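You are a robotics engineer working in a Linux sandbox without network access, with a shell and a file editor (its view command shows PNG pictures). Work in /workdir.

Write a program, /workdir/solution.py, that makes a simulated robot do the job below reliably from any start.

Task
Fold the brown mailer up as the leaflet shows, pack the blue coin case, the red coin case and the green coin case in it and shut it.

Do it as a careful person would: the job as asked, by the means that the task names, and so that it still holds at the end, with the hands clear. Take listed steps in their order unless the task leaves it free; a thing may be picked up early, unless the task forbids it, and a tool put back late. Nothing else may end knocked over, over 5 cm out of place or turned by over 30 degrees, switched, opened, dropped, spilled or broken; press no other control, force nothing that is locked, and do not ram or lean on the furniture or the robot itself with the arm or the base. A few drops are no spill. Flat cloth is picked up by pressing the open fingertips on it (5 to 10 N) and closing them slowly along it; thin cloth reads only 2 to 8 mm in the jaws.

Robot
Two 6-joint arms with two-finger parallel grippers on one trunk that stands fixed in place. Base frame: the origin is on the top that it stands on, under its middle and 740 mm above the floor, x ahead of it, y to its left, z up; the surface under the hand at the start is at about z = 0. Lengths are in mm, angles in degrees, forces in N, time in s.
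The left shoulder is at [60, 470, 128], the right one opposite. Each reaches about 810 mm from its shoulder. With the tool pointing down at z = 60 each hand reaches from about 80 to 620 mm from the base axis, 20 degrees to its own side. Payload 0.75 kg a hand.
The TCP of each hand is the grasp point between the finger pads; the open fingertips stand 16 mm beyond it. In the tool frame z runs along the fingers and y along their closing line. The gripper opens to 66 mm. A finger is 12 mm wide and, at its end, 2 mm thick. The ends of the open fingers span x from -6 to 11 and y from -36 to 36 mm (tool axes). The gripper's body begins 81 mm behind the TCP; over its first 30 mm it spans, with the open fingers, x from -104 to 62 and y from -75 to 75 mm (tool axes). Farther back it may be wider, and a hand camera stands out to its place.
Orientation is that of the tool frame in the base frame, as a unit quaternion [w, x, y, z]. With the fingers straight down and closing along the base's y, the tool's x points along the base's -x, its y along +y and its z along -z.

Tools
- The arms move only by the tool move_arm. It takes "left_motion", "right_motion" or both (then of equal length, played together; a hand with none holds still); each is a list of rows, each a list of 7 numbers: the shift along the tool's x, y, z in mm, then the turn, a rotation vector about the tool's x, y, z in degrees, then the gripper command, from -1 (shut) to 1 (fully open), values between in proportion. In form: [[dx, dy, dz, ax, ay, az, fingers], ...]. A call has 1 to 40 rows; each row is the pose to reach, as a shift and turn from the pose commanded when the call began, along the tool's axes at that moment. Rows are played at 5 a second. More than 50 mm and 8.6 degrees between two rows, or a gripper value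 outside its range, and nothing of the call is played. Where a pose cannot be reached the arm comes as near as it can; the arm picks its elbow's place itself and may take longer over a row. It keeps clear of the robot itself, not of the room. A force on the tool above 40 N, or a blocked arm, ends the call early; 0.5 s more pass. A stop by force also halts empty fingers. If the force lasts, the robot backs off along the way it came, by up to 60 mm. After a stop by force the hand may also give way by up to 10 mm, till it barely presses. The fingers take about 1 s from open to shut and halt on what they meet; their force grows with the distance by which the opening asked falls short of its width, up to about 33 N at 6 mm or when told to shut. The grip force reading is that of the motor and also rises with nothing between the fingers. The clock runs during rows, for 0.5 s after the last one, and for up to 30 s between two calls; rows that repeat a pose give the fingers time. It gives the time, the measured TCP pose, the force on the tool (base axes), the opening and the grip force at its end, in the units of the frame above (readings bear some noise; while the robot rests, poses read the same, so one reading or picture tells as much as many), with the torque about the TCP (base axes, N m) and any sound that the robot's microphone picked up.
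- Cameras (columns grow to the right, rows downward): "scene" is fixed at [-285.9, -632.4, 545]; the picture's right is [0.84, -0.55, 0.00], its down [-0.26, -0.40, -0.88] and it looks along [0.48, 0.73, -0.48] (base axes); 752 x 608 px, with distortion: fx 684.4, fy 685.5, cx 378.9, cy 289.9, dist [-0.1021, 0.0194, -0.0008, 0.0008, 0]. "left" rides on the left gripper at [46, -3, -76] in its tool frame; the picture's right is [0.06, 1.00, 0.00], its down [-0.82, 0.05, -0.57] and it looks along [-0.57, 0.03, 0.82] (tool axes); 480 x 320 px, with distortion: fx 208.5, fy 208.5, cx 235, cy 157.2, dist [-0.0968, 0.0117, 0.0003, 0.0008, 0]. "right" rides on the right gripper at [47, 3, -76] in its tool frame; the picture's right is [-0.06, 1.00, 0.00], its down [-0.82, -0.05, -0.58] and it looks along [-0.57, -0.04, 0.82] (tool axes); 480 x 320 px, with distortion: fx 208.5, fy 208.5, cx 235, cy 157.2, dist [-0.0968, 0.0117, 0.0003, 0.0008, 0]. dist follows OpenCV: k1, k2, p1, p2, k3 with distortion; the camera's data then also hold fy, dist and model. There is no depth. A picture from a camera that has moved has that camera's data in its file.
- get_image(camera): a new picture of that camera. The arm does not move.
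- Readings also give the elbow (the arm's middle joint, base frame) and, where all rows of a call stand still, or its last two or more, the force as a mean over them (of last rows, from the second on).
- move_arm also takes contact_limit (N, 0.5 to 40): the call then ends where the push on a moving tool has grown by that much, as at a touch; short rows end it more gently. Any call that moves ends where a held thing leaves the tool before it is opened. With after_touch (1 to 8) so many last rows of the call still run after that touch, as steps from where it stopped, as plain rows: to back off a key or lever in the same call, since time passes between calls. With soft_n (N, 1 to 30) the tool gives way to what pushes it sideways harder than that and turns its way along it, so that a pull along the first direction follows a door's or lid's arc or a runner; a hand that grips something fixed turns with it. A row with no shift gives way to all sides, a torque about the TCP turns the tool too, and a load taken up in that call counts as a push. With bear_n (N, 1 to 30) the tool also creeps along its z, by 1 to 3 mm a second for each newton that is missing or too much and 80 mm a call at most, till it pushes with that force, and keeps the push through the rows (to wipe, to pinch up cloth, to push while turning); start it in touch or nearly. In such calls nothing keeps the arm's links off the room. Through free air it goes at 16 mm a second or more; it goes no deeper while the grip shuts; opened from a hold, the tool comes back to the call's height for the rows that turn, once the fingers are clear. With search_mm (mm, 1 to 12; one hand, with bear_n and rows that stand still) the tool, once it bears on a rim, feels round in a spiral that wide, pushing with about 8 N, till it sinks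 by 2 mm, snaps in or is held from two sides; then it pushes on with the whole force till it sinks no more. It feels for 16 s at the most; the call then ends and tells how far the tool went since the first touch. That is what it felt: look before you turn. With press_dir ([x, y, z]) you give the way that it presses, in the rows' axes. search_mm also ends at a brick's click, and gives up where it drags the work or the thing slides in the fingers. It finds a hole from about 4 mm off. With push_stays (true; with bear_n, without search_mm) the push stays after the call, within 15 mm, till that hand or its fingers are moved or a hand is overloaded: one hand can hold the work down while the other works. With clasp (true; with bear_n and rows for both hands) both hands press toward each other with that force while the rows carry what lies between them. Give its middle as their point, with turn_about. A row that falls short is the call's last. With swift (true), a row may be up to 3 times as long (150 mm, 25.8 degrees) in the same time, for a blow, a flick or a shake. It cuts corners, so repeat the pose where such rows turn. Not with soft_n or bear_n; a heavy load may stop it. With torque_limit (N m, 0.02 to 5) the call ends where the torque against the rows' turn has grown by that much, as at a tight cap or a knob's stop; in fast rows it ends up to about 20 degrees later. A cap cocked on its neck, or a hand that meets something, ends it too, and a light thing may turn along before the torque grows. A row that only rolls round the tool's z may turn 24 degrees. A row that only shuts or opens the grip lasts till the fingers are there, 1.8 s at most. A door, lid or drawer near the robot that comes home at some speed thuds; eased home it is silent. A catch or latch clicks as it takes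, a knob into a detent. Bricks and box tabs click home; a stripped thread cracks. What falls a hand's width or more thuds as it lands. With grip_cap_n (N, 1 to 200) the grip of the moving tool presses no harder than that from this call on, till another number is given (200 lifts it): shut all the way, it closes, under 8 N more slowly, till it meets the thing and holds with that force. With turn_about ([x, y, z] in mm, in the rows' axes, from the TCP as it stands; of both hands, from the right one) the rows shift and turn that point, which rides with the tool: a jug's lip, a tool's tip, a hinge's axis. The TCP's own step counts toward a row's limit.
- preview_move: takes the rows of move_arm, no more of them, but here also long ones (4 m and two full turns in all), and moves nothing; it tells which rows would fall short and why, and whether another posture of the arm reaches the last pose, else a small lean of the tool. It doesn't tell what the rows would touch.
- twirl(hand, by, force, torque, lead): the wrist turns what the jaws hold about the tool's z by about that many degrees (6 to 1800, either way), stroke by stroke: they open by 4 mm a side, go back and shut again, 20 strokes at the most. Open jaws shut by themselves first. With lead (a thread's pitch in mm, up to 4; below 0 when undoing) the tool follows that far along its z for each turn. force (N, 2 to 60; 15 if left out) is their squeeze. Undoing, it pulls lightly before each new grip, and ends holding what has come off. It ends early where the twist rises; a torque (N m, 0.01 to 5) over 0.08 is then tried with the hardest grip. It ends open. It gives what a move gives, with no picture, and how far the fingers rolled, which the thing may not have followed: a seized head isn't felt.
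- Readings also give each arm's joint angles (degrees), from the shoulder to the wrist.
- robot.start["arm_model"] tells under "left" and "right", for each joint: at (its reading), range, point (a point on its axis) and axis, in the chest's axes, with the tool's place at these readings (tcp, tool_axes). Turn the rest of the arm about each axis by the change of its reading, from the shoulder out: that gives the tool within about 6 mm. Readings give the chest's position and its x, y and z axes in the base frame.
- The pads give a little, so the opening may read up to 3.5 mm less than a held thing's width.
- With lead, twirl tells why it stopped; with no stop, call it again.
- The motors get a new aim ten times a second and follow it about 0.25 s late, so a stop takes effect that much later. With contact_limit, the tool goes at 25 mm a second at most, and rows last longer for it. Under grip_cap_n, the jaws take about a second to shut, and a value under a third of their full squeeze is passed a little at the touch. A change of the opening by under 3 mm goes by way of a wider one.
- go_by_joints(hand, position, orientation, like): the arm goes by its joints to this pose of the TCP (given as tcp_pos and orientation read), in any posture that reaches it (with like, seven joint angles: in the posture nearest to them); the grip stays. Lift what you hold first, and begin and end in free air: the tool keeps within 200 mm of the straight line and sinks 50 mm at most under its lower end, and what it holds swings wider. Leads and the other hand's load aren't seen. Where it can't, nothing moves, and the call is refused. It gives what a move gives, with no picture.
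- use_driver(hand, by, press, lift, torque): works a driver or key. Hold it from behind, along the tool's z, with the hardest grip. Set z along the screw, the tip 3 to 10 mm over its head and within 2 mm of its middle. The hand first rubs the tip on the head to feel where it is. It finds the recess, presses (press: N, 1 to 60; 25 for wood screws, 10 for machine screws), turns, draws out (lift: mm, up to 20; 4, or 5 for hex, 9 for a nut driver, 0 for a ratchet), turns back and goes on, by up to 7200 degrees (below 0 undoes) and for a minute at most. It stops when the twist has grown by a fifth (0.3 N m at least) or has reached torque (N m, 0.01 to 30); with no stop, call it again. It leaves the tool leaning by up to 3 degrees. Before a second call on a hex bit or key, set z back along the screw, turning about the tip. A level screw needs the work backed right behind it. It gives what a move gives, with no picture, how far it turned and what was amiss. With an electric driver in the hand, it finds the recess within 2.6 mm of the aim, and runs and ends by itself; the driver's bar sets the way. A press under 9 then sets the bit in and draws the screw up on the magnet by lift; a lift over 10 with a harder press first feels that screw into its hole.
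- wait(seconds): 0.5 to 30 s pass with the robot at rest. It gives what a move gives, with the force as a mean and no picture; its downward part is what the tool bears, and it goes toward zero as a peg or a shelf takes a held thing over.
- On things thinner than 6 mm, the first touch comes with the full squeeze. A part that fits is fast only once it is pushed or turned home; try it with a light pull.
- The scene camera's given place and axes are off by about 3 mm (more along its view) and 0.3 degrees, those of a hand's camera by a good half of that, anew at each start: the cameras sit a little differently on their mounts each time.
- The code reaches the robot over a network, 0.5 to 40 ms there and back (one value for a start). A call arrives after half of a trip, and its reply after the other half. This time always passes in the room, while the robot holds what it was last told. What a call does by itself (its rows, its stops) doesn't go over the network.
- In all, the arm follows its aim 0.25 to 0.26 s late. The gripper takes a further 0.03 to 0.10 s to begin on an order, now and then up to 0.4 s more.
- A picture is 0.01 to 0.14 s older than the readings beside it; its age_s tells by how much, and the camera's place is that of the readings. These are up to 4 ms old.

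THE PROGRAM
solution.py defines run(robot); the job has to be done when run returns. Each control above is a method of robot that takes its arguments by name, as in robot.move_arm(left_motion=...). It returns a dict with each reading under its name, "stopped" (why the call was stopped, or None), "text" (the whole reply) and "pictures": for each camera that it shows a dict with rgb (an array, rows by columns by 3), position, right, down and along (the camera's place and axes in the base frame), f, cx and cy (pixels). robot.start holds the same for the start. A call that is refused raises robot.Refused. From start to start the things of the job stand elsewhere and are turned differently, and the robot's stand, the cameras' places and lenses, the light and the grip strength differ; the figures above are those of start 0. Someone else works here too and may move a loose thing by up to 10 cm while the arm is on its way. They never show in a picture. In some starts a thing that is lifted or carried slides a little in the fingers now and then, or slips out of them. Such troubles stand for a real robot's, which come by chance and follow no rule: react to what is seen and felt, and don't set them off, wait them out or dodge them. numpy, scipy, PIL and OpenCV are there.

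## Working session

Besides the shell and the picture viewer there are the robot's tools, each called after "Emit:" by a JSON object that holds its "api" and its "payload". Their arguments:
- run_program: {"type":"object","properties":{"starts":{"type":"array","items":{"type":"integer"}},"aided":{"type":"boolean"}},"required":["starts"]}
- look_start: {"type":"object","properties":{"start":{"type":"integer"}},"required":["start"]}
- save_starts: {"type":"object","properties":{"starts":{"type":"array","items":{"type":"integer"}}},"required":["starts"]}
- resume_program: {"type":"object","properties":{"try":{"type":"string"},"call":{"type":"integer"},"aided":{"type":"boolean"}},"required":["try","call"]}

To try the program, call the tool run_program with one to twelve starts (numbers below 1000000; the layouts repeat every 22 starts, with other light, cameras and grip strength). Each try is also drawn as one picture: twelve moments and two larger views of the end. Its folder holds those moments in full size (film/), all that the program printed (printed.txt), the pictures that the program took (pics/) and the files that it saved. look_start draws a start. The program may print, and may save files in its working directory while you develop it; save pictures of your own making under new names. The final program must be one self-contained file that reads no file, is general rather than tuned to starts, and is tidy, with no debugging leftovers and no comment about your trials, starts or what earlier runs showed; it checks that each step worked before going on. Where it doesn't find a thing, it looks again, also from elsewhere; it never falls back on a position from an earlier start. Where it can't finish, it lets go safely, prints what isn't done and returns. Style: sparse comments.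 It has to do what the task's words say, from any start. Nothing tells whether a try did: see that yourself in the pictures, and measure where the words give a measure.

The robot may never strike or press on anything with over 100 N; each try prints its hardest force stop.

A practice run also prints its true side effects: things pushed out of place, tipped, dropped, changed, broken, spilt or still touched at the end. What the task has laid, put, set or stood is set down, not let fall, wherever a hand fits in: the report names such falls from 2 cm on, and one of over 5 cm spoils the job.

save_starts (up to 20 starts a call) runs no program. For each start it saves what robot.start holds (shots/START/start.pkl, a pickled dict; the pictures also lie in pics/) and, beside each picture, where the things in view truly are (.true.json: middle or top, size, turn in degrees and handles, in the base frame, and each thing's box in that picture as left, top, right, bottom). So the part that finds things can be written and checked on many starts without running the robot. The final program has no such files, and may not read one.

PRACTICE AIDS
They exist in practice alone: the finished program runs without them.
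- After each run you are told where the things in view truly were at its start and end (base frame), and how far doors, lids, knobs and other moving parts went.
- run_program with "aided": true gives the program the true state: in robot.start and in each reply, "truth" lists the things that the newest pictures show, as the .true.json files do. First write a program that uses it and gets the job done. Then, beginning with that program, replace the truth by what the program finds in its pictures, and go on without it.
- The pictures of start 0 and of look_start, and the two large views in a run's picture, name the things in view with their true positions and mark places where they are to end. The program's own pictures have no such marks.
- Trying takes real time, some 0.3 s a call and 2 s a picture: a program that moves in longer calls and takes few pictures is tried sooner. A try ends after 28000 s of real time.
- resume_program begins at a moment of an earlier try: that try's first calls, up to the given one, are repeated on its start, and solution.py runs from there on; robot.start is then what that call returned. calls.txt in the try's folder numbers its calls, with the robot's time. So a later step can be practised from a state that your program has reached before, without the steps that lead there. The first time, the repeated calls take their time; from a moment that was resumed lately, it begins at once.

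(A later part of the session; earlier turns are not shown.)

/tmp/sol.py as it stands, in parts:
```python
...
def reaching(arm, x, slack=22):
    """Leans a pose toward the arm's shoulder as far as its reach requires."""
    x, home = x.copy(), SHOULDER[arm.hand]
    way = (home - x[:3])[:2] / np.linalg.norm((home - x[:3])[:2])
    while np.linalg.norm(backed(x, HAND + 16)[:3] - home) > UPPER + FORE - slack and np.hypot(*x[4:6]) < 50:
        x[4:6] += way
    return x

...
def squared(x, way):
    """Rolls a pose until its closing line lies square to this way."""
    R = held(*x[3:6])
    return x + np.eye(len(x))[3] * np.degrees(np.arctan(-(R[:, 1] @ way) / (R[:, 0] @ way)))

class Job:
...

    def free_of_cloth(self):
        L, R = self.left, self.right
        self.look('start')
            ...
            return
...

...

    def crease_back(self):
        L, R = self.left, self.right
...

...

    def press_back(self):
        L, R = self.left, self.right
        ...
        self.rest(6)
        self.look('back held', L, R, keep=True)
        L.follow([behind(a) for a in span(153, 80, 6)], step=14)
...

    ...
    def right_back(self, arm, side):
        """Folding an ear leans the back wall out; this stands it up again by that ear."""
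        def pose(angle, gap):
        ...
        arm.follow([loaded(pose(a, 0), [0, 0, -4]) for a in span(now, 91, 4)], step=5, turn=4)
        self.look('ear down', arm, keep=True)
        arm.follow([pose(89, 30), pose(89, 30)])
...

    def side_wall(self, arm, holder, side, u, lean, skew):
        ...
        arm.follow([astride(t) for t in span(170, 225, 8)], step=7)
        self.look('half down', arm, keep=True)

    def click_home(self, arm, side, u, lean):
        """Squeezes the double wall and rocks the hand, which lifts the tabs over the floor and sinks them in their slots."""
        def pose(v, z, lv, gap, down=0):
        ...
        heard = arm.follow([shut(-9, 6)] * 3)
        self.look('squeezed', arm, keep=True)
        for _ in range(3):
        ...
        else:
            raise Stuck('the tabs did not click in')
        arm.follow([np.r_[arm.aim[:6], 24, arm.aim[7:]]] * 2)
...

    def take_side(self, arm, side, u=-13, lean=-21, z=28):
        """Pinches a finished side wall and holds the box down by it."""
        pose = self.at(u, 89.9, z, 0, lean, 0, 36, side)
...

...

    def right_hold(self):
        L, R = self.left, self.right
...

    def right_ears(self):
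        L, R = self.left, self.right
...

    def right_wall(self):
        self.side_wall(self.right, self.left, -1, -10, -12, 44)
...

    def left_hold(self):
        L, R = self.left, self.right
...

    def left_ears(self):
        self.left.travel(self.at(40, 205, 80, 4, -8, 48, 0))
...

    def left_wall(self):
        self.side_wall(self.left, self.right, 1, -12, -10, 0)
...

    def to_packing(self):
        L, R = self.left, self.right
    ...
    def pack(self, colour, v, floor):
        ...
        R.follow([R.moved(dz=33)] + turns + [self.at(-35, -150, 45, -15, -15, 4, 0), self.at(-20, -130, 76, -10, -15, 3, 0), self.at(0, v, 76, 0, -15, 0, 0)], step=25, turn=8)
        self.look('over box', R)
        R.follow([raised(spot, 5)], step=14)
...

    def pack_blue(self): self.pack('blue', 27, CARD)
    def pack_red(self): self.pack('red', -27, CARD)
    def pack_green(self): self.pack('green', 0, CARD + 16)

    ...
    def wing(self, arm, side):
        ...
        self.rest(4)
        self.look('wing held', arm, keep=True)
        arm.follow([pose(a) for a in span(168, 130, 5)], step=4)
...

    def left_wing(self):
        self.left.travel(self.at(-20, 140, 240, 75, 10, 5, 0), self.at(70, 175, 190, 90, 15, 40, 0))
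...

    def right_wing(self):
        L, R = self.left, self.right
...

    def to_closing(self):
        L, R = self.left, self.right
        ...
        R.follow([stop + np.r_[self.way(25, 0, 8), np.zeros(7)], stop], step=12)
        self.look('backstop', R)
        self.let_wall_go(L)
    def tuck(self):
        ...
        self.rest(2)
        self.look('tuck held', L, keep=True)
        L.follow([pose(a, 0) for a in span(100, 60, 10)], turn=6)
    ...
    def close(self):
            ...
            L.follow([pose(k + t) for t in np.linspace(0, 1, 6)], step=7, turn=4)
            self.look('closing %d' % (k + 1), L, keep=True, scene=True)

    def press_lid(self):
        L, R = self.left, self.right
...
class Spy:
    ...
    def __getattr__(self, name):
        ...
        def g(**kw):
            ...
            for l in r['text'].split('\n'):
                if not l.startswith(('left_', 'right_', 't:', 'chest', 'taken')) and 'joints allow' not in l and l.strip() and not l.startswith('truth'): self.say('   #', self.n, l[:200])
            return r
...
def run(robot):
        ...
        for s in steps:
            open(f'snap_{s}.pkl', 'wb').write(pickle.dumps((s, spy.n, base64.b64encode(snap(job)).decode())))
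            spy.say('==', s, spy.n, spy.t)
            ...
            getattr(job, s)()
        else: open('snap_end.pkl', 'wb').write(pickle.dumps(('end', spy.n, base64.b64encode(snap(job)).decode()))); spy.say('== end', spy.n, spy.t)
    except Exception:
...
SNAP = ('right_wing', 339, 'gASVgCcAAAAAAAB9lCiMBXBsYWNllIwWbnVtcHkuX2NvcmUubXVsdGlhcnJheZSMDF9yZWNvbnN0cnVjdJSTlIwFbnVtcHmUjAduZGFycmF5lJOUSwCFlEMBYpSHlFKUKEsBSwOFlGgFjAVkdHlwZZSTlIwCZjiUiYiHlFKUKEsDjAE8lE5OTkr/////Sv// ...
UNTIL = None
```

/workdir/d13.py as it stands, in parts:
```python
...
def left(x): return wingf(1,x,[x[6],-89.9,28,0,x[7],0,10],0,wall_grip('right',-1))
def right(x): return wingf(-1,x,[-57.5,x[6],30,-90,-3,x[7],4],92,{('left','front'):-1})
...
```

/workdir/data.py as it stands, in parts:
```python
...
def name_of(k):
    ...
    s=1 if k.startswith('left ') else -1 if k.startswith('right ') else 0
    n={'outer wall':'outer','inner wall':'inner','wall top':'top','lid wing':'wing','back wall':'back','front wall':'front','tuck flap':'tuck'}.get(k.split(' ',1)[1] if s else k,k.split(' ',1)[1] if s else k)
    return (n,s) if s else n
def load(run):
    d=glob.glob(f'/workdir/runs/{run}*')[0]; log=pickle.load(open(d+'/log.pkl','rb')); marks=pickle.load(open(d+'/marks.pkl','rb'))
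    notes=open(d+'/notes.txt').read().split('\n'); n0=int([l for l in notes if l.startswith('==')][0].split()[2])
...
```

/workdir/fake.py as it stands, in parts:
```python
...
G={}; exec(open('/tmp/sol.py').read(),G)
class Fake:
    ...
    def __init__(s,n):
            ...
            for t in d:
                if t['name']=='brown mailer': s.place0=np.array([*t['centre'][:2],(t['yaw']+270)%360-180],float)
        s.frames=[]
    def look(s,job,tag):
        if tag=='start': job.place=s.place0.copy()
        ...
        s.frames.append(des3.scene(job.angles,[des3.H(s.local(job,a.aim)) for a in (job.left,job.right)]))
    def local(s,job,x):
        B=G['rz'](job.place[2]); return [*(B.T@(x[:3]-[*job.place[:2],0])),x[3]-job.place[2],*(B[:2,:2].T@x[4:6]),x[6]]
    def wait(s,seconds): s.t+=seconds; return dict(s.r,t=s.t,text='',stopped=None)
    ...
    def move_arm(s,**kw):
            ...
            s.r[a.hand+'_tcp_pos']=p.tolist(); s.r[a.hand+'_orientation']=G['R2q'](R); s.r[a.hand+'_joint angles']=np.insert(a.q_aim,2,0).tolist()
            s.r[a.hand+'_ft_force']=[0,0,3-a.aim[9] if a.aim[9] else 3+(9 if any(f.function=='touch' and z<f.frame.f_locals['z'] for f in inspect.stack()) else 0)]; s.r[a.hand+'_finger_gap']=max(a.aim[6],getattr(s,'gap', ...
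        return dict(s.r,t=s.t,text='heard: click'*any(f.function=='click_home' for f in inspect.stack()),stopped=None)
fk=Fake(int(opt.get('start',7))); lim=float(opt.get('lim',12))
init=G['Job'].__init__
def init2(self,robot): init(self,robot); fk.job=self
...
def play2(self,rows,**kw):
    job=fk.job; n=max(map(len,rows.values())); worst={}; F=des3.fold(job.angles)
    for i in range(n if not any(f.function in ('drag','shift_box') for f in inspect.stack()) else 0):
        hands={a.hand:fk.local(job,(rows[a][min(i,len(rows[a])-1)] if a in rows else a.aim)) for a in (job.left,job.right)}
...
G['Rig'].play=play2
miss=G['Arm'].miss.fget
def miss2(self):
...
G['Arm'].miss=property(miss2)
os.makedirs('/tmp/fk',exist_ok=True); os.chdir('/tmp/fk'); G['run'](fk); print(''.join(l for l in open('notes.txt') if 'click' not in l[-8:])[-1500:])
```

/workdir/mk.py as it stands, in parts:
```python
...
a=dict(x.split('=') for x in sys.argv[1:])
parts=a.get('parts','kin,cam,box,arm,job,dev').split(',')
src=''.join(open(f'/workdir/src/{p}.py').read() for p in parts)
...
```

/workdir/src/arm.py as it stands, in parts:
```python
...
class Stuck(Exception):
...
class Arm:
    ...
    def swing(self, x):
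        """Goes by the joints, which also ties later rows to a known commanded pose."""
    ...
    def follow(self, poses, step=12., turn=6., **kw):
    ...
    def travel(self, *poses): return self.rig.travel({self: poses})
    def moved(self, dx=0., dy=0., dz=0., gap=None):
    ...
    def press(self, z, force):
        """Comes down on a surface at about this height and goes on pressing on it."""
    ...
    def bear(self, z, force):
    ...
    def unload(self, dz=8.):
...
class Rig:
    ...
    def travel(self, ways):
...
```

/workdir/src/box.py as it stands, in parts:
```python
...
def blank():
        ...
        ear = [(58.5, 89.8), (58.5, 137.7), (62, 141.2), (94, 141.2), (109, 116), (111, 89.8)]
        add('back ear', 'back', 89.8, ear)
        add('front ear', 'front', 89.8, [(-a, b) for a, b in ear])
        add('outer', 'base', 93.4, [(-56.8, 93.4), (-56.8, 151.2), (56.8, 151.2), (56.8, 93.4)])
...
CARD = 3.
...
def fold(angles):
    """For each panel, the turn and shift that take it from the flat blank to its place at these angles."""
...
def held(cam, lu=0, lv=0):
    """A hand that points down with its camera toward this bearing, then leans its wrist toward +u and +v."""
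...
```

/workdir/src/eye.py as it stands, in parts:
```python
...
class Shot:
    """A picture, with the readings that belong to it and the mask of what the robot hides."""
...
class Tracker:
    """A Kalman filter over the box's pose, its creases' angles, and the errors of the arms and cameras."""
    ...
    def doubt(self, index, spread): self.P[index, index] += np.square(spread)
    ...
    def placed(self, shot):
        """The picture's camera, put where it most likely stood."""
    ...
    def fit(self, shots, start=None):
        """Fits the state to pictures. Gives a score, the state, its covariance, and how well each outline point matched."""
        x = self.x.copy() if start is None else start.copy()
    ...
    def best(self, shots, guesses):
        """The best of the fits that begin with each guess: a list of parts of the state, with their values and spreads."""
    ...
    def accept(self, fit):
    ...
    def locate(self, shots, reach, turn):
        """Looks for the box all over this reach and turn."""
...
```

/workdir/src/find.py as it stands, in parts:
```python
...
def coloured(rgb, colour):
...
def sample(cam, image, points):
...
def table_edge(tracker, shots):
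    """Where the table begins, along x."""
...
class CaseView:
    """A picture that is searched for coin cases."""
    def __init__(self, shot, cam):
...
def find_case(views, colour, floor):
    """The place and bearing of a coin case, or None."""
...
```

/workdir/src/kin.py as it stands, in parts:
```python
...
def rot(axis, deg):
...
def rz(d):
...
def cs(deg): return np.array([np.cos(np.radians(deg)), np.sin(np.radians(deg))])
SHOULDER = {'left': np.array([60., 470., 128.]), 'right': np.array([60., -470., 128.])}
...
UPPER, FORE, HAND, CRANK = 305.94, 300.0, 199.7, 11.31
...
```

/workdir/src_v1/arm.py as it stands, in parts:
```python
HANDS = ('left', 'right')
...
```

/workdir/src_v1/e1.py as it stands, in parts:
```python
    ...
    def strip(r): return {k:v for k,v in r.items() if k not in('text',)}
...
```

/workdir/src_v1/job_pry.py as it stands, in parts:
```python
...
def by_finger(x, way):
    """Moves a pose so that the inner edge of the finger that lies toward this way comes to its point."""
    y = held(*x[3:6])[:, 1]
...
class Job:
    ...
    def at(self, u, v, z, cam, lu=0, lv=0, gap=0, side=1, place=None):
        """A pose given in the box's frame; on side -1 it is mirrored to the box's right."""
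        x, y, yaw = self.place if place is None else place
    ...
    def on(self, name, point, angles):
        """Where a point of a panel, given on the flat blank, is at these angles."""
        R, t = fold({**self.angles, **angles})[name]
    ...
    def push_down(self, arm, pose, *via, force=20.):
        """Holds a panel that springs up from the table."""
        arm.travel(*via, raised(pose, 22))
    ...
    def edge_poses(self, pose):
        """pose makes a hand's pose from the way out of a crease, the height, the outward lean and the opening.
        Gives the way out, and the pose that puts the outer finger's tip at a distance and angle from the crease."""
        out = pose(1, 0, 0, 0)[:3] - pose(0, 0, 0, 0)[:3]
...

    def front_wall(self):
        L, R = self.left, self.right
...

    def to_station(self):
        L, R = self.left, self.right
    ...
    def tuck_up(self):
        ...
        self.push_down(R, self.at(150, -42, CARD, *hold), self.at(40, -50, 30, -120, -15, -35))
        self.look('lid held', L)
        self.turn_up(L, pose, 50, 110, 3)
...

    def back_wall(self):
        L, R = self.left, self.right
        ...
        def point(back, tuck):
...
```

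```bash
cd /workdir && cp -r src src_v2 && cat > src/job.py <<'EOF'

def knots(x, table):
    table = np.array(table, float)
    return [np.interp(x, table[:, 0], column) for column in table[:, 1:].T]

def span(a, b, step): return np.linspace(a, b, int(np.ceil(abs(b - a) / step)) + 1)

def spot(x, y, z, cam, lu, lv, gap=66): return np.array([x, y, z, cam, lu, lv, gap, 0, 0, 0], float)

def raised(x, by): return np.r_[x[:2], x[2] + by, x[3:]]

def backed(x, by): return np.r_[x[:3] - held(*x[3:6])[:, 2] * by, x[3:]]

def opened(x, gap): return np.r_[x[:6], gap, x[7:]]

def loaded(x, force): return np.r_[x[:7], force]

def reaching(arm, x, slack=22):
    """Leans a pose toward the arm's shoulder as far as its reach requires."""
    x, home = x.copy(), SHOULDER[arm.hand]
    way = (home - x[:3])[:2] / np.linalg.norm((home - x[:3])[:2])
    while np.linalg.norm(backed(x, HAND + 16)[:3] - home) > UPPER + FORE - slack and np.hypot(*x[4:6]) < 50:
        x[4:6] += way
    return x

def by_finger(x, way):
    """Moves a pose so that the inner edge of the finger that lies toward this way comes to its point."""
    y = held(*x[3:6])[:, 1]
    return np.r_[x[:3] - y * np.sign(y @ way) * x[6] / 2, x[3:]]

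def squared(x, way):
    """Rolls a pose until its closing line lies square to this way."""
    R = held(*x[3:6])
    return x + np.eye(len(x))[3] * np.degrees(np.arctan(-(R[:, 1] @ way) / (R[:, 0] @ way)))

def title(name): return name if isinstance(name, str) else ('left ' if name[1] > 0 else 'right ') + name[0]

class Job:
    def __init__(self, robot):
        self.robot, self.rig, self.tracker = robot, Rig(robot), Tracker()
        self.left, self.right = self.rig.left, self.rig.right

    @property
    def place(self): return self.tracker.x[PLACE]

    @property
    def angles(self): return self.tracker.angles(self.tracker.x)

    def shoot(self, name): return Shot(name, self.robot.get_image(camera=name)['pictures'][name], self.rig.last)

    def expect(self, spread, angles):
        for name, value in angles.items(): self.tracker.expect(ANGLE[name], value, spread)

    def loosen(self, moved):
        T = self.tracker
        T.doubt(PLACE, [moved, moved, moved / 2])
        T.expect(LEVEL, 0, [.7, .5, .5])
        for index in ANGLE.values(): T.doubt(index, .3 if abs(T.x[index]) < 3 else 1.2)
        for hand in HANDS: T.expect(PLAY[hand], 0, PLAY_SPREAD)

    def calibrate(self):
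        for arm in self.left, self.right: arm.calibrate(self.tracker.x[ZERO[arm.hand]])

    def look(self, *arms, moved=1.5, guesses=([],)):
        """Updates the box's state from these hands' cameras, and from all cameras where they do not show it."""
        T = self.tracker
        self.loosen(moved)
        shots = [self.shoot(arm.hand) for arm in arms]
        found = T.accept(T.best(shots, guesses))
        if not found:
            self.robot.say('      weak', T.quality)  # dev
            shots += [self.shoot(name) for name in (*HANDS, 'scene') if all(shot.name != name for shot in shots)]
            found = any(T.accept(T.best([shot], guesses)) for shot in shots[len(arms):]) or T.locate(shots, 110, 30)
        self.calibrate()
        self.log(found)  # dev
        return shots[0]

    def measure(self, name, typical, *arms, moved=1.5):
        """The angle of a crease that has just been folded."""
        guesses = (typical, 6), (typical / 2, typical / 7), (0, 6)
        self.expect(6, {name: typical})
        self.look(*arms, moved=moved, guesses=[[(ANGLE[name], *guess)] for guess in guesses])
        return self.angles[name]

    def need(self, name, least, typical, *arms):
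        if self.measure(name, typical, *arms) < least: raise Stuck(f'the {title(name)} crease did not fold')

    def at(self, u, v, z, cam, lu=0, lv=0, gap=0, side=1, place=None):
        """A pose given in the box's frame; on side -1 it is mirrored to the box's right."""
        x, y, yaw = self.place if place is None else place
        B = rz(yaw)
        return np.r_[B @ [u, side * v, z] + [x, y, 0], side * cam + yaw, B[:2, :2] @ [lu, side * lv], gap, 0, 0, 0]

    def way(self, u, v, z=0): return rz(self.place[2]) @ [u, v, z]

    def on(self, name, point, angles):
        """Where a point of a panel, given on the flat blank, is at these angles."""
        R, t = fold({**self.angles, **angles})[name]
        return R @ point + t

    def rest(self, seconds): self.rig.last = self.robot.wait(seconds=seconds)

    def hold(self, arm, pose, *via, force=20.):
        arm.travel(*via, raised(pose, 5))
        arm.press(pose[2], force)

    def push_down(self, arm, pose, *via, force=20.):
        """Holds a panel that springs up from the table."""
        arm.travel(*via, raised(pose, 22))
        arm.follow([pose], step=6)
        arm.bear(pose[2], force)

    def let_go(self, arm): arm.follow([arm.unload()], step=6)

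    def pinch(self, arm, pose, least, most):
        arm.follow([opened(pose, 0)] * 2)
        if not least < arm.gap < most: raise Stuck(f'the {arm.hand} hand did not get hold')

    def carry(self, arm, goal, force=10):
        """Carries the box that this hand has pinched to another place, and holds it down there."""
        start, goal, hand = self.place, np.array(goal, float), arm.aim.copy()
        def carried(t):
            place = start + (goal - start) * t
            B = rz(place[2] - start[2])[:2, :2]
            return np.r_[place[:2] + B @ (hand[:2] - start[:2]), hand[2] + 2, hand[3] + place[2] - start[2], B @ hand[4:6], 0, 0, 0, 0]
        arm.follow([carried(t) for t in np.linspace(0, 1, 9)], step=10, turn=4)
        arm.follow([loaded(raised(arm.aim, -2), [0, 0, -force])])
        self.tracker.x[PLACE] = goal
        self.look(arm, moved=3)

    def survey(self):
        """Finds the blank, the cloth beside it and the table's edge; the views of the blank also calibrate the arms."""
        L, R, T = self.left, self.right, self.tracker
        R.swing(spot(200, -190, 230, 0, -18, -5))
        views = spot(90, 240, 250, 90, 0, -20), spot(130, 220, 260, 30, -18, 0), spot(150, 100, 260, 90, 0, -5)
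        L.swing(views[0])
        for view in views:
            L.travel(view)
            self.loosen(0)
            T.x[PLACE] = *view[:2] - [0, 40], 0
            shots = [self.shoot('left')]
            if T.locate(shots, 130, 60): break
        else:
            raise Stuck('the mailer was not found')
        self.log(True)  # dev
        L.travel(spot(120, 200, 220, 165, 12, 0))
        self.cloth = self.cloth_at_tuck(self.look(L, moved=.5))
        L.travel(spot(110, 220, 240, 90, 0, 0), spot(130, 200, 200, 10, -18, 5))
        shots.append(self.look(L, moved=.5))
        L.travel(spot(230, 330, 260, 60, 0, 0))
        R.travel(spot(230, -60, 200, 10, -10, -15), spot(200, 110, 170, 10, -12, -28))
        shots.append(self.look(R, moved=.5))
        R.travel(spot(220, 60, 190, -60, 0, -20), spot(170, 110, 170, -160, 20, -25))
        self.look(R, moved=.5)
        self.table_edge = table_edge(T, shots)
        self.robot.say('      edge', self.table_edge, 'cloth', self.cloth, T.x[ZERO['left']], T.x[ZERO['right']])  # dev

    def cloth_at_tuck(self, shot):
        """Where along the tuck's edge the cloth touches it, or None."""
        rim = np.array([(255, -84), (272, -77), *[(279, v) for v in range(-60, 61, 10)], (272, 77), (255, 84)])
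        cam = self.tracker.placed(shot)
        red = sample(cam, coloured(cam.rgb, 'red'), np.array([[self.at(u, v, 2, 0)[:3] for u, v in rim]]))[0] > .5
        return np.clip(rim[red, 1].mean(), -45, 45) if red.any() else None

    def free_of_cloth(self):
        """Holds the cloth down and draws the blank away from it."""
        L, R = self.left, self.right
        if self.cloth is not None:
            cloth = self.at(286, self.cloth, 2, 180, -3, 3, 66)
            grip = reaching(R, spot(self.place[0] + 85, min(self.place[1] - 15, 210), CARD, -95, 8, -15, 0))
            R.travel(backed(grip, 110))
            self.hold(L, cloth, raised(cloth, 130), raised(cloth, 35), force=8)
            self.hold(R, grip, force=26)
            for _ in range(4):
                if self.place[0] < self.table_edge + 95: break
                move = np.array([self.table_edge + 75 - self.place[0], np.clip(195 - self.place[1], 0, 25)])
                R.follow([R.moved(*move)], step=19)
                self.tracker.x[:2] += .8 * move
                self.look(R, moved=12)
            L.follow([L.moved(dx=45)], step=12)
            self.let_go(L)
            self.let_go(R)
            L.travel(L.moved(dz=90))
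        R.travel(backed(R.aim, 50), spot(240, -110, 150, -150, 5, -25))

    def lay_out(self):
        """Slides the blank till its front wall juts over the table's edge."""
        L = self.left
        def off():
            self.hook = 27 * np.sign(self.place[2] - 8)
            return np.array([self.table_edge - 26 - self.at(-112, self.hook, 0, 0)[0], 205 + max(self.place[2], 0) - self.place[1]])
        L.travel(self.at(130, 0, 150, 70, -15, 0, 66), self.at(20, 10, 90, 0, -8, 8, 66))
        self.look(L, moved=3)
        if (np.abs(off()) < [6, 10]).all(): return
        self.hold(L, self.at(20, 10, CARD, 0, -8, 8, 0), force=24)
        for _ in range(6):
            move = off()
            if (np.abs(move) < [5, 10]).all(): break
            L.follow([L.moved(*(move * 1.1 + 3 * move / np.linalg.norm(move)))], step=16)
            self.tracker.x[:2] += move
            self.look(L, moved=3 + .08 * np.linalg.norm(move))
        else:
            raise Stuck('the blank did not slide to the edge of the table')
        self.let_go(L)

    def edge_poses(self, pose):
        """pose makes a hand's pose from the way out of a crease, the height, the outward lean and the opening.
        Gives the way out, and the pose that puts the outer finger's tip at a distance and angle from the crease."""
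        out = pose(201, 0, 0, 0)[:3] - pose(200, 0, 0, 0)[:3]
        def arc(r, angle, lean, gap):
            c, s = cs(angle)
            return by_finger(pose(r * c + 1.2 * s, 1.5 + r * s - 1.2 * c, lean, gap), out)
        return out, arc

    def front_wall(self):
        L, R = self.left, self.right
        hold = (-170 - self.place[2], *(rz(-self.place[2])[:2, :2] @ [25, -33]))
        def pose(a, z, lean, gap): return self.at(-55.5 - a, self.hook, z, 90, -lean, 0, gap)
        out, arc = self.edge_poses(pose)
        def below(inward): return by_finger(pose(56.5 - inward, -14, 50, 50), out)
        def behind(angle): return arc(43.5, angle, *knots(angle, [(16, 42, 50), (30, 36, 50), (70, 30, 34), (90, 30, 26)]))
        L.travel(self.at(-40, -10, 60, 45, -20, 0, 50), raised(below(-16), 45))
        base = self.at(22, -32, CARD, *hold)
        self.hold(R, base, backed(base, 150), backed(base, 45))
        self.look(R, L, moved=3)
        L.follow([below(-16), below(12), arc(43.5, 0, 50, 50), behind(16)], step=9)
        self.note('begun', L)  # dev
        L.follow([behind(a) for a in span(16, 148, 6)], step=7)
        self.rest(6)
        self.note('held', L)  # dev
        L.follow([behind(a) for a in span(148, 81, 8)], step=10)
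        L.travel(self.at(-70, -10, 85, 90, -15, 0, 34))
        self.expect(3, {('front ear', 1): -6, ('front ear', -1): -6})
        self.need('front', 65, 83, L, R)

    def to_station(self):
        L, R = self.left, self.right
        self.let_go(R)
        R.travel(backed(R.aim, 50), spot(215, 20, 90, -150, 10, -32, 0))
        grip = self.at(-57, 45, 30, 90, 0, 0, 34)
        L.travel(raised(grip, 42))
        L.follow([grip], step=14)
        self.pinch(L, grip, .7, 5)
        self.expect(2, {'front': 89})
        self.carry(L, (55, 194, 21), 0)

    def crease_back(self):
        """Rocks the base up about the back crease, which leaves the lid standing off the table."""
        L, R = self.left, self.right
        hold = (-160, 8, -41)
        self.hold(R, self.at(84, -58, CARD, *hold), self.at(90, -95, 45, *hold))
        hand, crease = L.aim.copy(), self.at(55.5, 0, 0, 0)[:3]
        def tilted(a): return np.r_[crease + rot(self.way(0, 1), a) @ (hand[:3] - crease), hand[3], hand[4:6] + self.way(.6 * a, 0)[:2], hand[6:]]
        L.follow([tilted(a) for a in span(0, 30, 4)], step=12)
        self.note('top', R)  # dev
        L.follow([tilted(a) for a in span(30, 8, 4)], step=14)
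        self.let_go(R)
        R.travel(self.at(40, -165, 60, *hold))
        L.follow([tilted(a) for a in span(8, 0, 4)], step=14)
        self.need('back', 3, 8, L, R)
        L.follow([opened(L.aim, 25)])
        L.travel(raised(L.aim, 55))

    def back_wall(self):
        L, R = self.left, self.right
        hold = (-180, 8, -36)
        def pose(a, z, lean, gap): return self.at(55.5 + a, np.interp(a, [-150, 100], [0, -35]), z, 90, lean, np.interp(a, [-100, 200], [18, -6]), gap)
        _, arc = self.edge_poses(pose)
        def behind(a, r=None):
            reach, lean, gap = knots(a, [(30, 200, 38, 50), (70, 200, 30, 34), (90, 200, 25, 26), (150, 203, -10, 26)])
            return arc(r or reach, a, lean, gap)
        L.travel(self.at(110, 20, 135, 90, 0, 0, 30), arc(230, 20, 25, 50))
        self.push_down(R, self.at(-5, -150, CARD, *hold), self.at(10, -160, 55, *hold))
        self.expect(3, {'front': 83})
        self.look(L, R, moved=2.5)
        L.follow([behind(12, 230), behind(4, 228), behind(4, 203), behind(12)], step=9)
        self.note('under', L)  # dev
        L.follow([behind(a) for a in span(12, 45, 5)], step=14)
        L.follow([behind(a) for a in span(45, 153, 5)], step=18)
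        self.rest(6)
        self.note('lid held', R)  # dev
        L.follow([behind(a) for a in span(153, 82, 5)], step=25)
        L.travel(L.moved(dz=40))
        self.expect(3, {'lid': 9, 'tuck': 1.5, ('back ear', 1): -2, ('back ear', -1): -2})
        self.need('back', 60, 80, L, R)

    def press_back(self):
        """Overbends the back crease from behind the lid, so that the wall stands upright."""
        L, R = self.left, self.right
        def behind(angle, off=1, force=0.):
            c, s = cs(angle)
            x = self.at(*self.on('lid', [145, -15, -off], {'back': angle}), 90, max(136 - angle, -8), 0, 0)
            return loaded(x, force * self.way(-s, 0, c))
        L.travel(self.at(130, -15, 235, 90, 25, 0, 0), behind(self.angles['back'], 45))
        self.look(L, R)
        now = self.angles['back']
        L.follow([behind(now)] + [behind(a, force=2.5) for a in span(now + 10, 153, 6)], step=12)
        self.rest(6)
        self.note('back held', R)  # dev
        L.follow([behind(a) for a in span(153, 80, 6)], step=14)
        L.travel(behind(80, 45), self.at(130, -15, 235, 90, 25, 0, 0))
        self.expect(3, {'front': 80, ('back ear', 1): -10, ('back ear', -1): -10})
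        self.need('back', 78, 87, L, R)
        self.let_go(R)
        R.travel(self.at(10, -190, 60, -180, 8, -36))

    def ear(self, arm, name, side, cams):
        back = name == 'back ear'
        leans = np.c_[(0, 90, 162), cams, [(-8, 53), (-25, 35), (-36, 9)] if back else [(-9, 38), (-16, 37), (6, 31)]]
        def pose(angle, r=38, off=5):
            tip = self.on((name, 1), [78 if back else -84, 89.8 + r, -off], {(name, 1): angle})
            return self.at(*tip, *knots(angle, leans), 0, side)
        arm.travel(*[] if back else [self.at(-20, 165, 85, .7 * cams[0], -15, 30, 0, side)], pose(-8, 85, 13))
        self.look(arm)
        arm.follow([pose(-8, 38, 13)] + [pose(a) for a in span(0, 90, 10)], step=12)
        arm.follow([pose(a) for a in span(90, 162, 10)], step=10)
        self.rest(3)
        self.note(name + ' held', arm)  # dev
        if back and side < 0: self.expect(7, {'back': self.angles['back'] - 10})
        arm.follow([pose(a) for a in span(162, 75, 10)], step=12)
        arm.travel(pose(60, 85))
        self.need((name, side), 65, 88, arm)

    def right_back(self, arm, side):
        """Folding an ear leans the back wall out; this stands it up again by that ear."""
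        def pose(angle, gap):
            return self.at(*self.on(('back ear', 1), [55.5 + 26, 89.8 + 33, 1.5], {'back': angle, ('back ear', 1): 88}), 0, 17 - .55 * angle, 3, gap, side)
        now = self.angles['back']
        arm.travel(reaching(arm, backed(pose(now, 36), 45)))
        arm.follow([pose(now, 36)], step=12)
        self.pinch(arm, arm.aim, .7, 5)
        arm.follow([loaded(pose(a, 0), [0, 0, -4]) for a in span(now, 91, 4)], step=5, turn=4)
        self.note('ear down', arm)  # dev
        arm.follow([pose(89, 30), pose(89, 30)])
        arm.travel(backed(arm.aim, 55))
        self.expect(4, {'back': 83})
        self.look(arm)

    def side_wall(self, arm, holder, side, u, lean, skew):
        outer, top, inner = ((name, side) for name in ('outer', 'top', 'inner'))
        def pose(turn, lv, gap, finger=1, r=38, force=0.):
            angles = dict(zip([('outer', 1), ('top', 1), ('inner', 1)],
                              knots(turn, [(0, 0, 0, 0), (90, 90, 0, 0), (160, 90, 55, 15), (200, 90, 80, 30), (270, 90, 90, 90)])))
            cam, lu = knots(turn, [(0, skew, -4), (90, .4 * skew, lean), (168, .4 * skew, lean - 8), (200, 0, lean - 8), (260, 0, lean)])
            cam *= lv > 0
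            x = by_finger(self.at(*self.on(('inner', 1), [u, 158.2 + r, 0], angles), cam, lu, lv, gap, side), finger * self.way(0, side))
            c, s = cs(turn)
            return loaded(x, force * self.way(0, -side * s * (finger > 0), c))
        def behind(turn):
            lv, gap, force = knots(turn, [(4, 45, 60, 0), (45, 36, 50, 1), (90, 30, 30, 1.5), (110, 30, 30, 2.5), (168, 32, 28, 3)])
            return pose(turn, lv, gap, force=force)
        def astride(turn):
            v = (pose(turn, 0, 0)[:3] - self.at(0, 0, 0, 0)[:3]) @ self.way(0, side)
            return pose(turn, 0, np.interp(turn, [185, 215, 245], [110, 102, 97]) - v, -1, force=3)
        arm.travel(raised(pose(0, 45, 60, r=70), 45))
        self.look(arm)
        down = holder.aim.copy()
        pivot, roll = self.at(0, -93, 0, 0, side=side)[:3], 5.5 * side
        holder.follow([np.r_[pivot + rot(self.way(1, 0), roll) @ (down[:3] - pivot) + [0, 0, 3], down[3], down[4:6] + self.way(0, -roll)[:2], 0, 0, 0, 0]], step=10, turn=2)
        arm.follow([raised(pose(0, 45, 60, r=70), 8)], step=12)
        self.note('lifted', arm)  # dev
        arm.follow([raised(pose(0, 45, 60), 8)], step=10)
        holder.follow([down], step=10, turn=2)
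        self.expect(3, {outer: 7, top: 4, inner: 3})
        self.look(arm, moved=2)
        arm.follow([behind(t) for t in span(6, 90, 6)], step=12)
        self.expect(3, {top: 7, inner: 6})
        self.need(outer, 60, 83, arm, holder)
        arm.follow([behind(t) for t in span(90, 168, 10)], step=8)
        self.note('rolled', arm)  # dev
        arm.follow([pose(168, 28, 0, force=3), pose(168, 0, 0, force=3), astride(170), astride(170)], step=8)
        self.note('astride', arm)  # dev
        arm.follow([astride(t) for t in span(170, 225, 8)], step=7)
        self.note('half down', arm)  # dev

    def click_home(self, arm, side, u, lean):
        """Squeezes the double wall and rocks the hand, which lifts the tabs over the floor and sinks them in their slots."""
        def pose(v, z, lv, gap, down=0):
            return loaded(by_finger(self.at(u, v, z, 0, lean, lv, gap, side), self.way(0, -side)), [0, 0, -down])
        def shut(lv, down): return opened(pose(84.9, 24, lv, 10 + .6 * max(-lv, 0), down), 0)
        arm.follow([pose(66, 28, -6, 38), pose(75, 24.5, -9, 29), pose(84.9, 24, -9, 15.5, 3)], step=5)
        heard = arm.follow([shut(-9, 6)] * 3)
        self.note('squeezed', arm)  # dev
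        for _ in range(3):
            heard += arm.follow([shut(3, 4)], turn=3)
            heard += arm.follow([shut(-12, 8)], turn=3)
            self.note('rocked', arm)  # dev
            if heard.count('click') > 1: break
        else:
            raise Stuck('the tabs did not click in')
        arm.follow([opened(arm.aim, 24)] * 2)
        arm.follow([self.at(u, 89.9, 26, 0, lean, 0, 34, side)])
        arm.travel(self.at(u - 12, 89.9, 80, 0, lean, 0, 34, side))
        self.expect(2, {('top', side): 80, ('inner', side): 100, ('back ear', side): 90, ('front ear', side): 90})
        self.need(('outer', side), 80, 90, arm)

    def take_side(self, arm, side, u=-13, lean=-21, z=28):
        """Pinches a finished side wall and holds the box down by it."""
        pose = self.at(u, 89.9, z, 0, lean, 0, 36, side)
        arm.travel(backed(pose, 52))
        arm.follow([pose], step=14)
        self.pinch(arm, pose, 5, 13)
        arm.follow([loaded(np.r_[arm.aim[:2], arm.pose[2], arm.aim[3:]], [0, 0, -10])])
        self.look(arm, moved=2)

    def let_wall_go(self, arm):
        arm.follow([loaded(arm.aim, [0, 0, 0]), loaded(opened(arm.aim, 34), [0, 0, 0])])
        arm.travel(backed(arm.aim, 55))

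    def right_hold(self):
        L, R = self.left, self.right
        R.travel(raised(R.aim, 40), spot(280, -20, 110, -150, 10, -32, 0))
        R.swing(self.at(60, 230, 110, 60, -5, 48, 0, -1, place=(152, 193, 39)))
        L.travel(self.at(100, 30, 250, 90, 10, 0, 34), self.at(-10, 50, 250, 90, 0, 0, 34), self.at(-70, 60, 170, 90, -10, 10, 34))
        L.swing(self.at(-62, 60, 130, -90, -6, 25, 50))
        self.look(L, R, moved=3)
        def pose(u): return self.at(u, 54, 30, -90, -1.5, 29, 50)
        L.travel(raised(pose(-62.5), 50))
        L.follow([pose(-62.5)], step=14)
        self.pinch(L, pose(-56.5), .7, 5)
        self.expect(2, {'front': 87})
        self.carry(L, (152, 193, 39))

    def right_ears(self):
        L, R = self.left, self.right
        self.ear(R, 'back ear', -1, (60, 28, 2))
        R.travel(self.at(0, 175, 80, 40, -15, 35, 30, -1))
        self.carry(L, (146, 171, 49))
        self.look(R)
        self.right_back(R, -1)
        self.ear(R, 'front ear', -1, (55, 65, 75))

    def right_wall(self):
        self.side_wall(self.right, self.left, -1, -10, -12, 44)
        self.click_home(self.right, -1, -10, -12)

    def left_hold(self):
        L, R = self.left, self.right
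        self.let_wall_go(L)
        L.travel(self.at(-40, 130, 110, -45, -15, 30, 34), self.at(-10, 190, 100, 0, -10, 35, 0))
        self.take_side(R, -1)
        self.carry(R, (110, 152, 64))

    def left_ears(self):
        self.left.travel(self.at(40, 205, 80, 4, -8, 48, 0))
        self.ear(self.left, 'back ear', 1, (4, 4, 5))
        self.ear(self.left, 'front ear', 1, (5, 0, -5))

    def left_wall(self):
        self.side_wall(self.left, self.right, 1, -12, -10, 0)
        self.click_home(self.left, 1, -12, -10)

    def to_packing(self):
        L, R = self.left, self.right
        L.travel(self.at(-10, 130, 130, 0, -8, 0, 34), spot(40, 265, 250, 60, -5, -5, 34))
        self.carry(R, (146, 128, 61))
        self.let_wall_go(R)
        self.look(R, L)
        R.travel(spot(235, -40, 110, 20, -14, -5))

    def case_view(self, name):
        for hand in HANDS: self.tracker.expect(PLAY[hand], 0, PLAY_SPREAD)
        shot = self.shoot(name)
        return CaseView(shot, self.tracker.placed(shot))

    def seek_case(self, colour):
        R = self.right
        for view in spot(290, -130, 130, 10, 5, 0), spot(290, -260, 130, -10, 5, 0), spot(200, -200, 200, 0, -5, -5):
            R.travel(view)
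            place = find_case([self.case_view('right'), self.case_view('scene')], colour, 4)
            self.log_case(colour, place)  # dev
            if place is not None: return place
        raise Stuck(f'the {colour} coin case was not found')

    def case_grip(self, colour, place):
        x, y, yaw = place
        home = SHOULDER['right'][:2]
        azimuth = np.degrees(np.arctan2(y - home[1], x - home[0]))
        def room(pose):
            body = np.array([[a, b, c] for a, c in ((62, -90), (-110, -108), (-110, -160), (0, -96)) for b in np.linspace(-62, 62, 5)])
            at = (body @ held(*pose[3:6]).T + pose[:3])[:, :2]
            return min(np.hypot(*at.T).min() - 23, np.hypot(*(at - home).T).min() - 125, 45)
        options = []
        for turn in range(0, 360, 90 if colour == 'green' else 180):
            along = (yaw + turn - azimuth) % 360 - 360
            cam = azimuth + np.clip(along, -345, -15)
            pose = spot(x, y, 7, cam, *(-15 * cs(cam)))
            options.append((room(pose) - abs(cam - 60) / 30 - 2 * abs(cam - azimuth - along), pose))
        return max(options, key=lambda o: o[0])[1]

    def pack(self, colour, v, floor):
        R = self.right
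        def clear(cam, z, gap): return spot(225, -110, z, cam, *(-15 * cs(cam)), gap)
        for _ in range(4):
            place = self.seek_case(colour)
            grip = self.case_grip(colour, place)
            R.travel(*[clear(cam, 100, 66) for cam in span(R.aim[3], grip[3], 45)], raised(grip, 70))
            edges, tint, place = self.case_view('right').fit(colour, 4, place[:2], place[2:], 14)
            self.log_case(colour, place, edges, tint)  # dev
            if edges > .6 and tint > -.05:
                grip = self.case_grip(colour, place)
                R.follow([raised(grip, 25), grip], step=14)
                R.follow([opened(grip, 0)] * 2)
                self.note('holding ' + colour, R)  # dev
                if 40 < R.gap < 48: break
                R.follow([grip, grip, raised(grip, 70)], step=14)
            R.travel(*[clear(cam, 100, 66) for cam in span(grip[3], 10, 45)])
        else:
            raise Stuck(f'the {colour} coin case could not be picked up')
        turns = [clear(cam, 40, 0) for cam in span(grip[3], 35, 25)]
        R.follow([R.moved(dz=33)] + turns + [self.at(-35, -150, 45, -15, -15, 4, 0), self.at(-20, -130, 76, -10, -15, 3, 0), self.at(0, v, 76, 0, -15, 0, 0)], step=25, turn=8)
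        self.note('over box', R)  # dev
        down = self.at(2, v, floor + 3, 0, -15, 0, 0)
        R.follow([raised(down, 5)], step=14)
        R.follow([down], step=3)
        R.follow([R.moved(gap=54)] * 2)
        R.travel(raised(R.aim, 78 - floor), self.at(-15, -110, 100, -12, -15, 0, 66))
        self.look(R)

    def pack_blue(self): self.pack('blue', 27, CARD)
    def pack_red(self): self.pack('red', -27, CARD)
    def pack_green(self): self.pack('green', 0, CARD + CASE_HEIGHT)

    def to_lid(self):
        self.take_side(self.right, -1)
        self.carry(self.right, (226, 150, 3))

    def wing(self, arm, side):
        def pose(angle, r=40, off=None):
            lid, away, gap, lu, lv = knots(angle, [(0, 3, 5, 0, 15, 58), (45, 11, 4, 30, 8, 62), (90, 5, 1, 60, 0, 65), (125, 0, 0, 42, 0, 66), (160, 0, 0, 16, 0, 67), (168, 0, 0, 10, 0, 67)])
            tip = self.on(('wing', 1), [113.4 + 54, 82 + r, -(off or away)], {('wing', 1): angle, 'lid': self.angles['lid'] + lid})
            return by_finger(self.at(*tip, 90, lu, lv, gap, side), self.way(-1, 0))
        arm.travel(pose(0, 85, 16))
        self.look(arm)
        arm.follow([pose(0, 40, 16)] + [pose(a) for a in span(0, 90, 10)], step=10)
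        self.note('wing 90', arm)  # dev
        arm.follow([pose(a) for a in span(90, 168, 10)], step=8)
        self.rest(4)
        self.note('wing held', arm)  # dev
        arm.follow([pose(a) for a in span(168, 105, 5)] + [backed(pose(105), 16)], step=4)
        arm.travel(backed(arm.aim, 60))
        self.expect(3, {'lid': 7})
        self.need(('wing', side), 80, 94, arm)

    def left_wing(self):
        self.left.travel(self.at(-20, 140, 240, 75, 10, 5, 0), self.at(70, 175, 190, 90, 15, 40, 0))
        self.wing(self.left, 1)

    def right_wing(self):
        L, R = self.left, self.right
        L.travel(self.at(-10, 160, 150, 60, 0, 25, 36), self.at(-45, 110, 100, 10, -25, 0, 36))
        self.take_side(L, 1, -8, -36, 37)
        self.let_wall_go(R)
        R.travel(self.at(-20, 170, 120, 45, -5, 30, 0, -1), self.at(50, 190, 130, 90, 12, 48, 0, -1))
        self.wing(R, -1)

    def to_closing(self):
        """Sets the right hand behind the back wall, so that the box cannot slide or tip while the lid is worked."""
        L, R = self.left, self.right
        R.travel(self.at(70, 200, 130, 130, 25, 40, 50, -1))
        self.carry(L, (202, 127, -20))
        R.travel(self.at(130, -110, 90, -180, 45, -20, 50))
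        self.look(R)
        stop = squared(self.at(*self.on('back', [55.5 + 36, -14, -8], {}), -186, 47, -14, 50), self.way(1, 0))
        R.follow([stop + np.r_[self.way(25, 0, 8), np.zeros(7)], stop], step=12)
        self.note('backstop', R)  # dev
        self.let_wall_go(L)

    def tuck(self):
        L = self.left
        def pose(angle, gap, r=20):
            lid = np.interp(angle, [50, 100], [self.angles['lid'], 3])
            tip = self.on('tuck', [221.1 + r, 0, 1.5], {'tuck': angle, 'lid': lid})
            return self.at(*tip, 90, 90 - self.angles['back'] - lid - angle, 4, gap)
        L.travel(self.at(-70, 110, 170, 30, -25, 0, 40), self.at(-30, 40, 260, 90, -10, 4, 40), pose(0, 40, 75))
        self.look(L)
        L.follow([pose(0, 40)], step=12)
        self.pinch(L, L.aim, .7, 5)
        L.follow([pose(a, 0) for a in span(0, 100, 10)], turn=6)
        self.rest(2)
        self.note('tuck held', L)  # dev
        L.follow([pose(a, 0) for a in span(100, 60, 10)], turn=6)
        L.follow([pose(60, 40), pose(60, 40), pose(60, 40, 80)], step=14)
        self.need('tuck', 35, 54, L)

    def close(self):
        L = self.left
        def pose(k, off=1, gap=50):
            tuck, lid, lean = knots(k, [(0, 55, self.angles['lid'], 25), (1, 90, 25, 10), (2, 102, 50, -12), (3, 104, 70, -30), (4, 95, 82, -33)])
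            tip = self.on('tuck', [221.1 + 26, 0, -off], {'tuck': tuck, 'lid': lid})
            return by_finger(self.at(*tip, 90, lean, 4, gap), self.way(-1, 0))
        L.travel(self.at(-30, 0, 250, 90, -10, 4, 50), pose(0, 25))
        self.look(L)
        for k in range(4):
            L.follow([pose(k + t) for t in np.linspace(0, 1, 6)], step=7, turn=4)
            self.note('closing %d' % (k + 1), L)  # dev

    def press_lid(self):
        L, R = self.left, self.right
        def pose(total, lean, gap, force=0.):
            tip = self.on('lid', [113.4 + 67, 0, 0], {'lid': total - self.angles['back']})
            return loaded(by_finger(self.at(*tip, 90, lean, 4, gap), self.way(1, 0)), [0, 0, -force])
        L.follow([pose(166, -20, 52, 1)], step=4, turn=3)
        L.follow([pose(169, -16, 66, 2), pose(180, -12, 66, 6)], step=4, turn=3)
        self.note('pressed', L)  # dev
        self.rest(6)
        L.follow([raised(L.unload(), 10)], step=4)
        L.travel(raised(L.aim, 70))
        R.travel(backed(R.aim, 50))
        self.rest(5)
        self.expect(3, {'tuck': 90, ('wing', 1): 90, ('wing', -1): 90})
        self.need('lid', 80, 92, L, R)

    STEPS = ('survey', 'free_of_cloth', 'lay_out', 'front_wall', 'to_station', 'crease_back', 'back_wall', 'press_back', 'right_hold', 'right_ears', 'right_wall', 'left_hold', 'left_ears', 'left_wall',
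             'to_packing', 'pack_blue', 'pack_red', 'pack_green', 'to_lid', 'left_wing', 'right_wing', 'to_closing', 'tuck', 'close', 'press_lid')
EOF
cat > src/dev.py <<'EOF'

import pickle, base64, traceback, inspect, time
np.set_printoptions(precision=1, suppress=True, linewidth=200)
def key_of(k):
    k = k.replace('brown mailer ', '')
    s = 1 if k.startswith('left ') else -1 if k.startswith('right ') else 0
    n = k.split(' ', 1)[1] if s else k
    n = {'outer wall': 'outer', 'inner wall': 'inner', 'wall top': 'top', 'lid wing': 'wing', 'back wall': 'back', 'front wall': 'front', 'tuck flap': 'tuck'}.get(n, n)
    return (n, s) if s else n
def nm(k): return k if isinstance(k, str) else 'RL'[k[1] > 0] + {'back ear': 'be', 'front ear': 'fe'}.get(k[0], k[0])
class Spy:
    def __init__(self, robot):
        self._r = robot; self.start = robot.start; self.Refused = robot.Refused
        self.log = [('start', {}, robot.start)]; self.n = 0; self.t = robot.start.get('t')
        self.out = open('notes.txt', 'w'); self.marks = []; self.seen = {}; self.shown = {}
    def __getattr__(self, name):
        f = getattr(self._r, name)
        def g(**kw):
            r = f(**kw); self.n += 1; self.t = r.get('t') or self.t
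            self.log.append((name, kw, r))
            for t in r.get('truth') or []: self.seen[t['name']] = t
            for l in r['text'].split('\n'):
                if not l.startswith(('left_', 'right_', 't:', 'chest', 'taken')) and 'joints allow' not in l and l.strip() and not l.startswith('truth'): self.say('   #', self.n, l[:200])
            return r
        return g
    def say(self, *a):
        print(*a, file=self.out, flush=True)
    def save(self):
        pickle.dump(self.log, open('log.pkl', 'wb')); pickle.dump(self.marks, open('marks.pkl', 'wb'))
def where():
    return '<'.join(f.function for f in inspect.stack()[2:] if isinstance(f.frame.f_locals.get('self'), Job) and f.function not in ('look', 'measure', 'log', 'note'))
def describe(self, tag, est):
    spy = self.robot; seen, spy.seen = spy.seen, {}
    m = seen.get('brown mailer'); B = rz(self.place[2]); line = f'[{spy.n}] {tag} {self.place.round(0)}'
    if m:
        line += f" d{self.place - [*m['centre'][:2], (m['yaw'] + 270) % 360 - 180]}" + (f" tilt {m['tilt']}" if m['tilt'] else '')
    for k, t in sorted(seen.items()):
        if 'now' in t and k.startswith('brown mailer'):
            k = key_of(k); e = self.angles[k]; new = abs(t['now'] - spy.shown.get(k, 0)) > 1.5
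            if new: spy.shown[k] = t['now']
            if est and abs(e - t['now']) > 2.5: line += f" {nm(k)}={t['now']:.0f}!{e:.0f}"
            elif new: line += f" {nm(k)}={t['now']:.0f}"
        if 'case' in k and m and np.hypot(*(np.array(t['centre'][:2]) - m['centre'][:2])) < 120:
            now = np.r_[B.T @ (np.array(t['centre']) - [*m['centre'][:2], 0]), (t['yaw'] - m['yaw']) % 180 - 90, t['tilt']].round()
            if np.abs(now - spy.shown.get(k, 999)).max() > 2: line += f" {k.split()[0]}{now}"; spy.shown[k] = now
    for a in (self.left, self.right):
        if not est and a.aim[2] < 170 or np.abs(a.miss).max() > 4: line += f" | {a.hand[0]} miss{B.T @ a.miss} F{(B.T @ a.force).round(0)} g{a.gap}"
    spy.marks.append((spy.n, tag, self.tracker.x.copy(), est))
    return line.replace('[ ', '[').replace('. ', ' ').replace('.]', ']').replace('  ', ' ').replace('  ', ' ')
def dev_log(self, found):
    T = self.tracker
    fits = getattr(T, 'fits', [])
    self.robot.say(describe(self, where(), True), f"q={T.quality[0]}/{T.quality[1]:.2f}", '' if found else 'LOST', *[f'{f[0]:.0f}' for f in fits if len(fits) > 1])
def dev_note(self, tag, *arms):
    if not NOTES: return
    for a in arms: self.robot.get_image(camera=a.hand)
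    self.robot.say(describe(self, '  ' + tag, False))
def dev_case(self, colour, place, *more):
    t = self.robot.seen.get(colour + ' coin case'); self.robot.seen = {}
    self.robot.say(f'[{self.robot.n}]   case', colour, place, t and (t['centre'], t['yaw']), *[round(m, 2) for m in more])
Job.log, Job.note, Job.log_case = dev_log, dev_note, dev_case
def snap(job):
    d = {k: v for k, v in job.__dict__.items() if k not in ('robot', 'rig', 'left', 'right', 'tracker')}
    d['arms'] = {a.hand: {k: v for k, v in a.__dict__.items() if k != 'rig'} for a in (job.left, job.right)}
    d['last'] = {k: v for k, v in job.rig.last.items() if k not in ('pictures', 'truth')}
    d['tracker'] = job.tracker.x, job.tracker.P
    return pickle.dumps(d)
def run(robot):
    spy = Spy(robot); job = Job(spy); steps = list(Job.STEPS)
    if SNAP:
        d = pickle.loads(base64.b64decode(SNAP[2])); spy.n = SNAP[1]; steps = steps[steps.index(SNAP[0]):]
        for h, a in d.pop('arms').items(): getattr(job, h).__dict__.update(a)
        job.rig.last = d.pop('last'); job.tracker.x, job.tracker.P = d.pop('tracker'); job.__dict__.update(d)
    t0 = time.time()
    try:
        for s in steps:
            open(f'snap_{s}.pkl', 'wb').write(pickle.dumps((s, spy.n, base64.b64encode(snap(job)).decode())))
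            spy.say('==', s, spy.n, spy.t, round(time.time() - t0))
            if s == UNTIL: break
            getattr(job, s)()
        else: open('snap_end.pkl', 'wb').write(pickle.dumps(('end', spy.n, base64.b64encode(snap(job)).decode()))); spy.say('== end', spy.n, spy.t)
    except Exception as e:
        spy.say('ERROR', repr(e), ' '.join(f'{f.name}:{f.lineno}' for f in traceback.extract_tb(e.__traceback__)[1:])); print('ERROR', e)
        try:
            for c in ('scene', 'left', 'right'): spy.get_image(camera=c)
            spy.say(describe(job, 'error', False))
        except Exception: pass
    spy.save()
    return job
EOF
sed -i "s/'kin,cam,box,arm,job,dev'/'kin,cam,box,par,eye,find,arm,job,dev'/; s/UNTIL = {a.get(\"until\")!r}\\\\n/UNTIL = {a.get(\"until\")!r}\\\\nNOTES = {a.get(\"notes\",1)}\\\\n/" mk.py && cat mk.py | tail -4
python3 - <<'EOF'
s=open('/workdir/fake.py').read()
a=s.index("    def look(s,job,tag):"); b=s.index("    def local(")
s=s[:a]+s[b:]
s=s.replace("init=G['Job'].__init__","""J=G['Job']
def f_look(self,*arms,moved=0,guesses=([],)):
    for part in guesses[0]: self.tracker.expect(*part)
J.look=f_look; J.note=J.log=J.log_case=J.shoot=lambda *a:None
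def f_locate(self,*a): self.x[G['PLACE']]=fk.place0; return True
G['Tracker'].locate=f_locate; G['table_edge']=lambda *a:-64.5
def f_cloth(self,shot):
    rim=np.array([(255,-84),(272,-77),*[(279,v) for v in range(-60,61,10)],(272,77),(255,84)]); red=np.array([self.at(u,v,0,0)[0]>372 for u,v in rim])
    return np.clip(rim[red,1].mean(),-45,45) if red.any() else None
J.cloth_at_tuck=f_cloth
class FV:
    def fit(s,colour,*a): return .9,.5,fk.cases[colour]
J.case_view=lambda *a:FV(); G['find_case']=lambda v,colour,f:fk.cases[colour]
init=G['Job'].__init__""")
s=s.replace("        s.frames=[]","        s.frames=[]").replace("                if t['name']=='brown mailer'","                if 'coin case' in t['name'] and 'yaw' in t: s.__dict__.setdefault('cases',{})[t['name'].split()[0]]=np.array([*t['centre'][:2],t['yaw']],float)\n                if t['name']=='brown mailer'")
s=s.replace("f.function=='touch'","f.function=='press'").replace("max(a.aim[6],getattr(s,'gap',0))","max(a.aim[6],44 if any(f.function=='pack' for f in inspect.stack()) else 8 if any(f.function=='take_side' for f in inspect.stack()) else 2)")
s=s.replace("('drag','shift_box')","('carry',)")
a=s.index("miss=G['Arm']"); b=s.index("os.makedirs")
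s=s[:a]+s[b:]
s=s.replace("if 'click' not in l[-8:])[-1500:]","if l.startswith('ERROR'))")
open('/workdir/fake.py','w').write(s)
EOF
python3 fake.py start=7 lim=12
```

```text
    import glob; d=glob.glob(f'/workdir/runs/{run}*')[0]
    S=pickle.load(open(f'{d}/snap_{step}.pkl','rb')); S=(name or S[0],S[1],S[2]); print('resume',d.split('/')[-1],'call',S[1])
src+=f'\nSNAP = {S!r}\nUNTIL = {a.get("until")!r}\nNOTES = {a.get("notes",1)}\n'
out=a.get('out','/workdir/solution.py'); open(out,'w').write(src); py_compile.compile(out,doraise=True); print(time.strftime('%T'))
  t=21 hold<free_of_cloth swift n=15 hands/rail=-7@7 hands/big=-0@8 hands/cam=9@9
  t=35 free_of_cloth  n=2 R:reach=-50@1
ERROR the right arm cannot reach [ 72. 185.   2. -95.   8. -16.]
ERROR Stuck('the right arm cannot reach [ 72. 185.   2. -95.   8. -16.]') free_of_cloth:878 follow:627 play2:66 play:676 commands:617 solve:586
```

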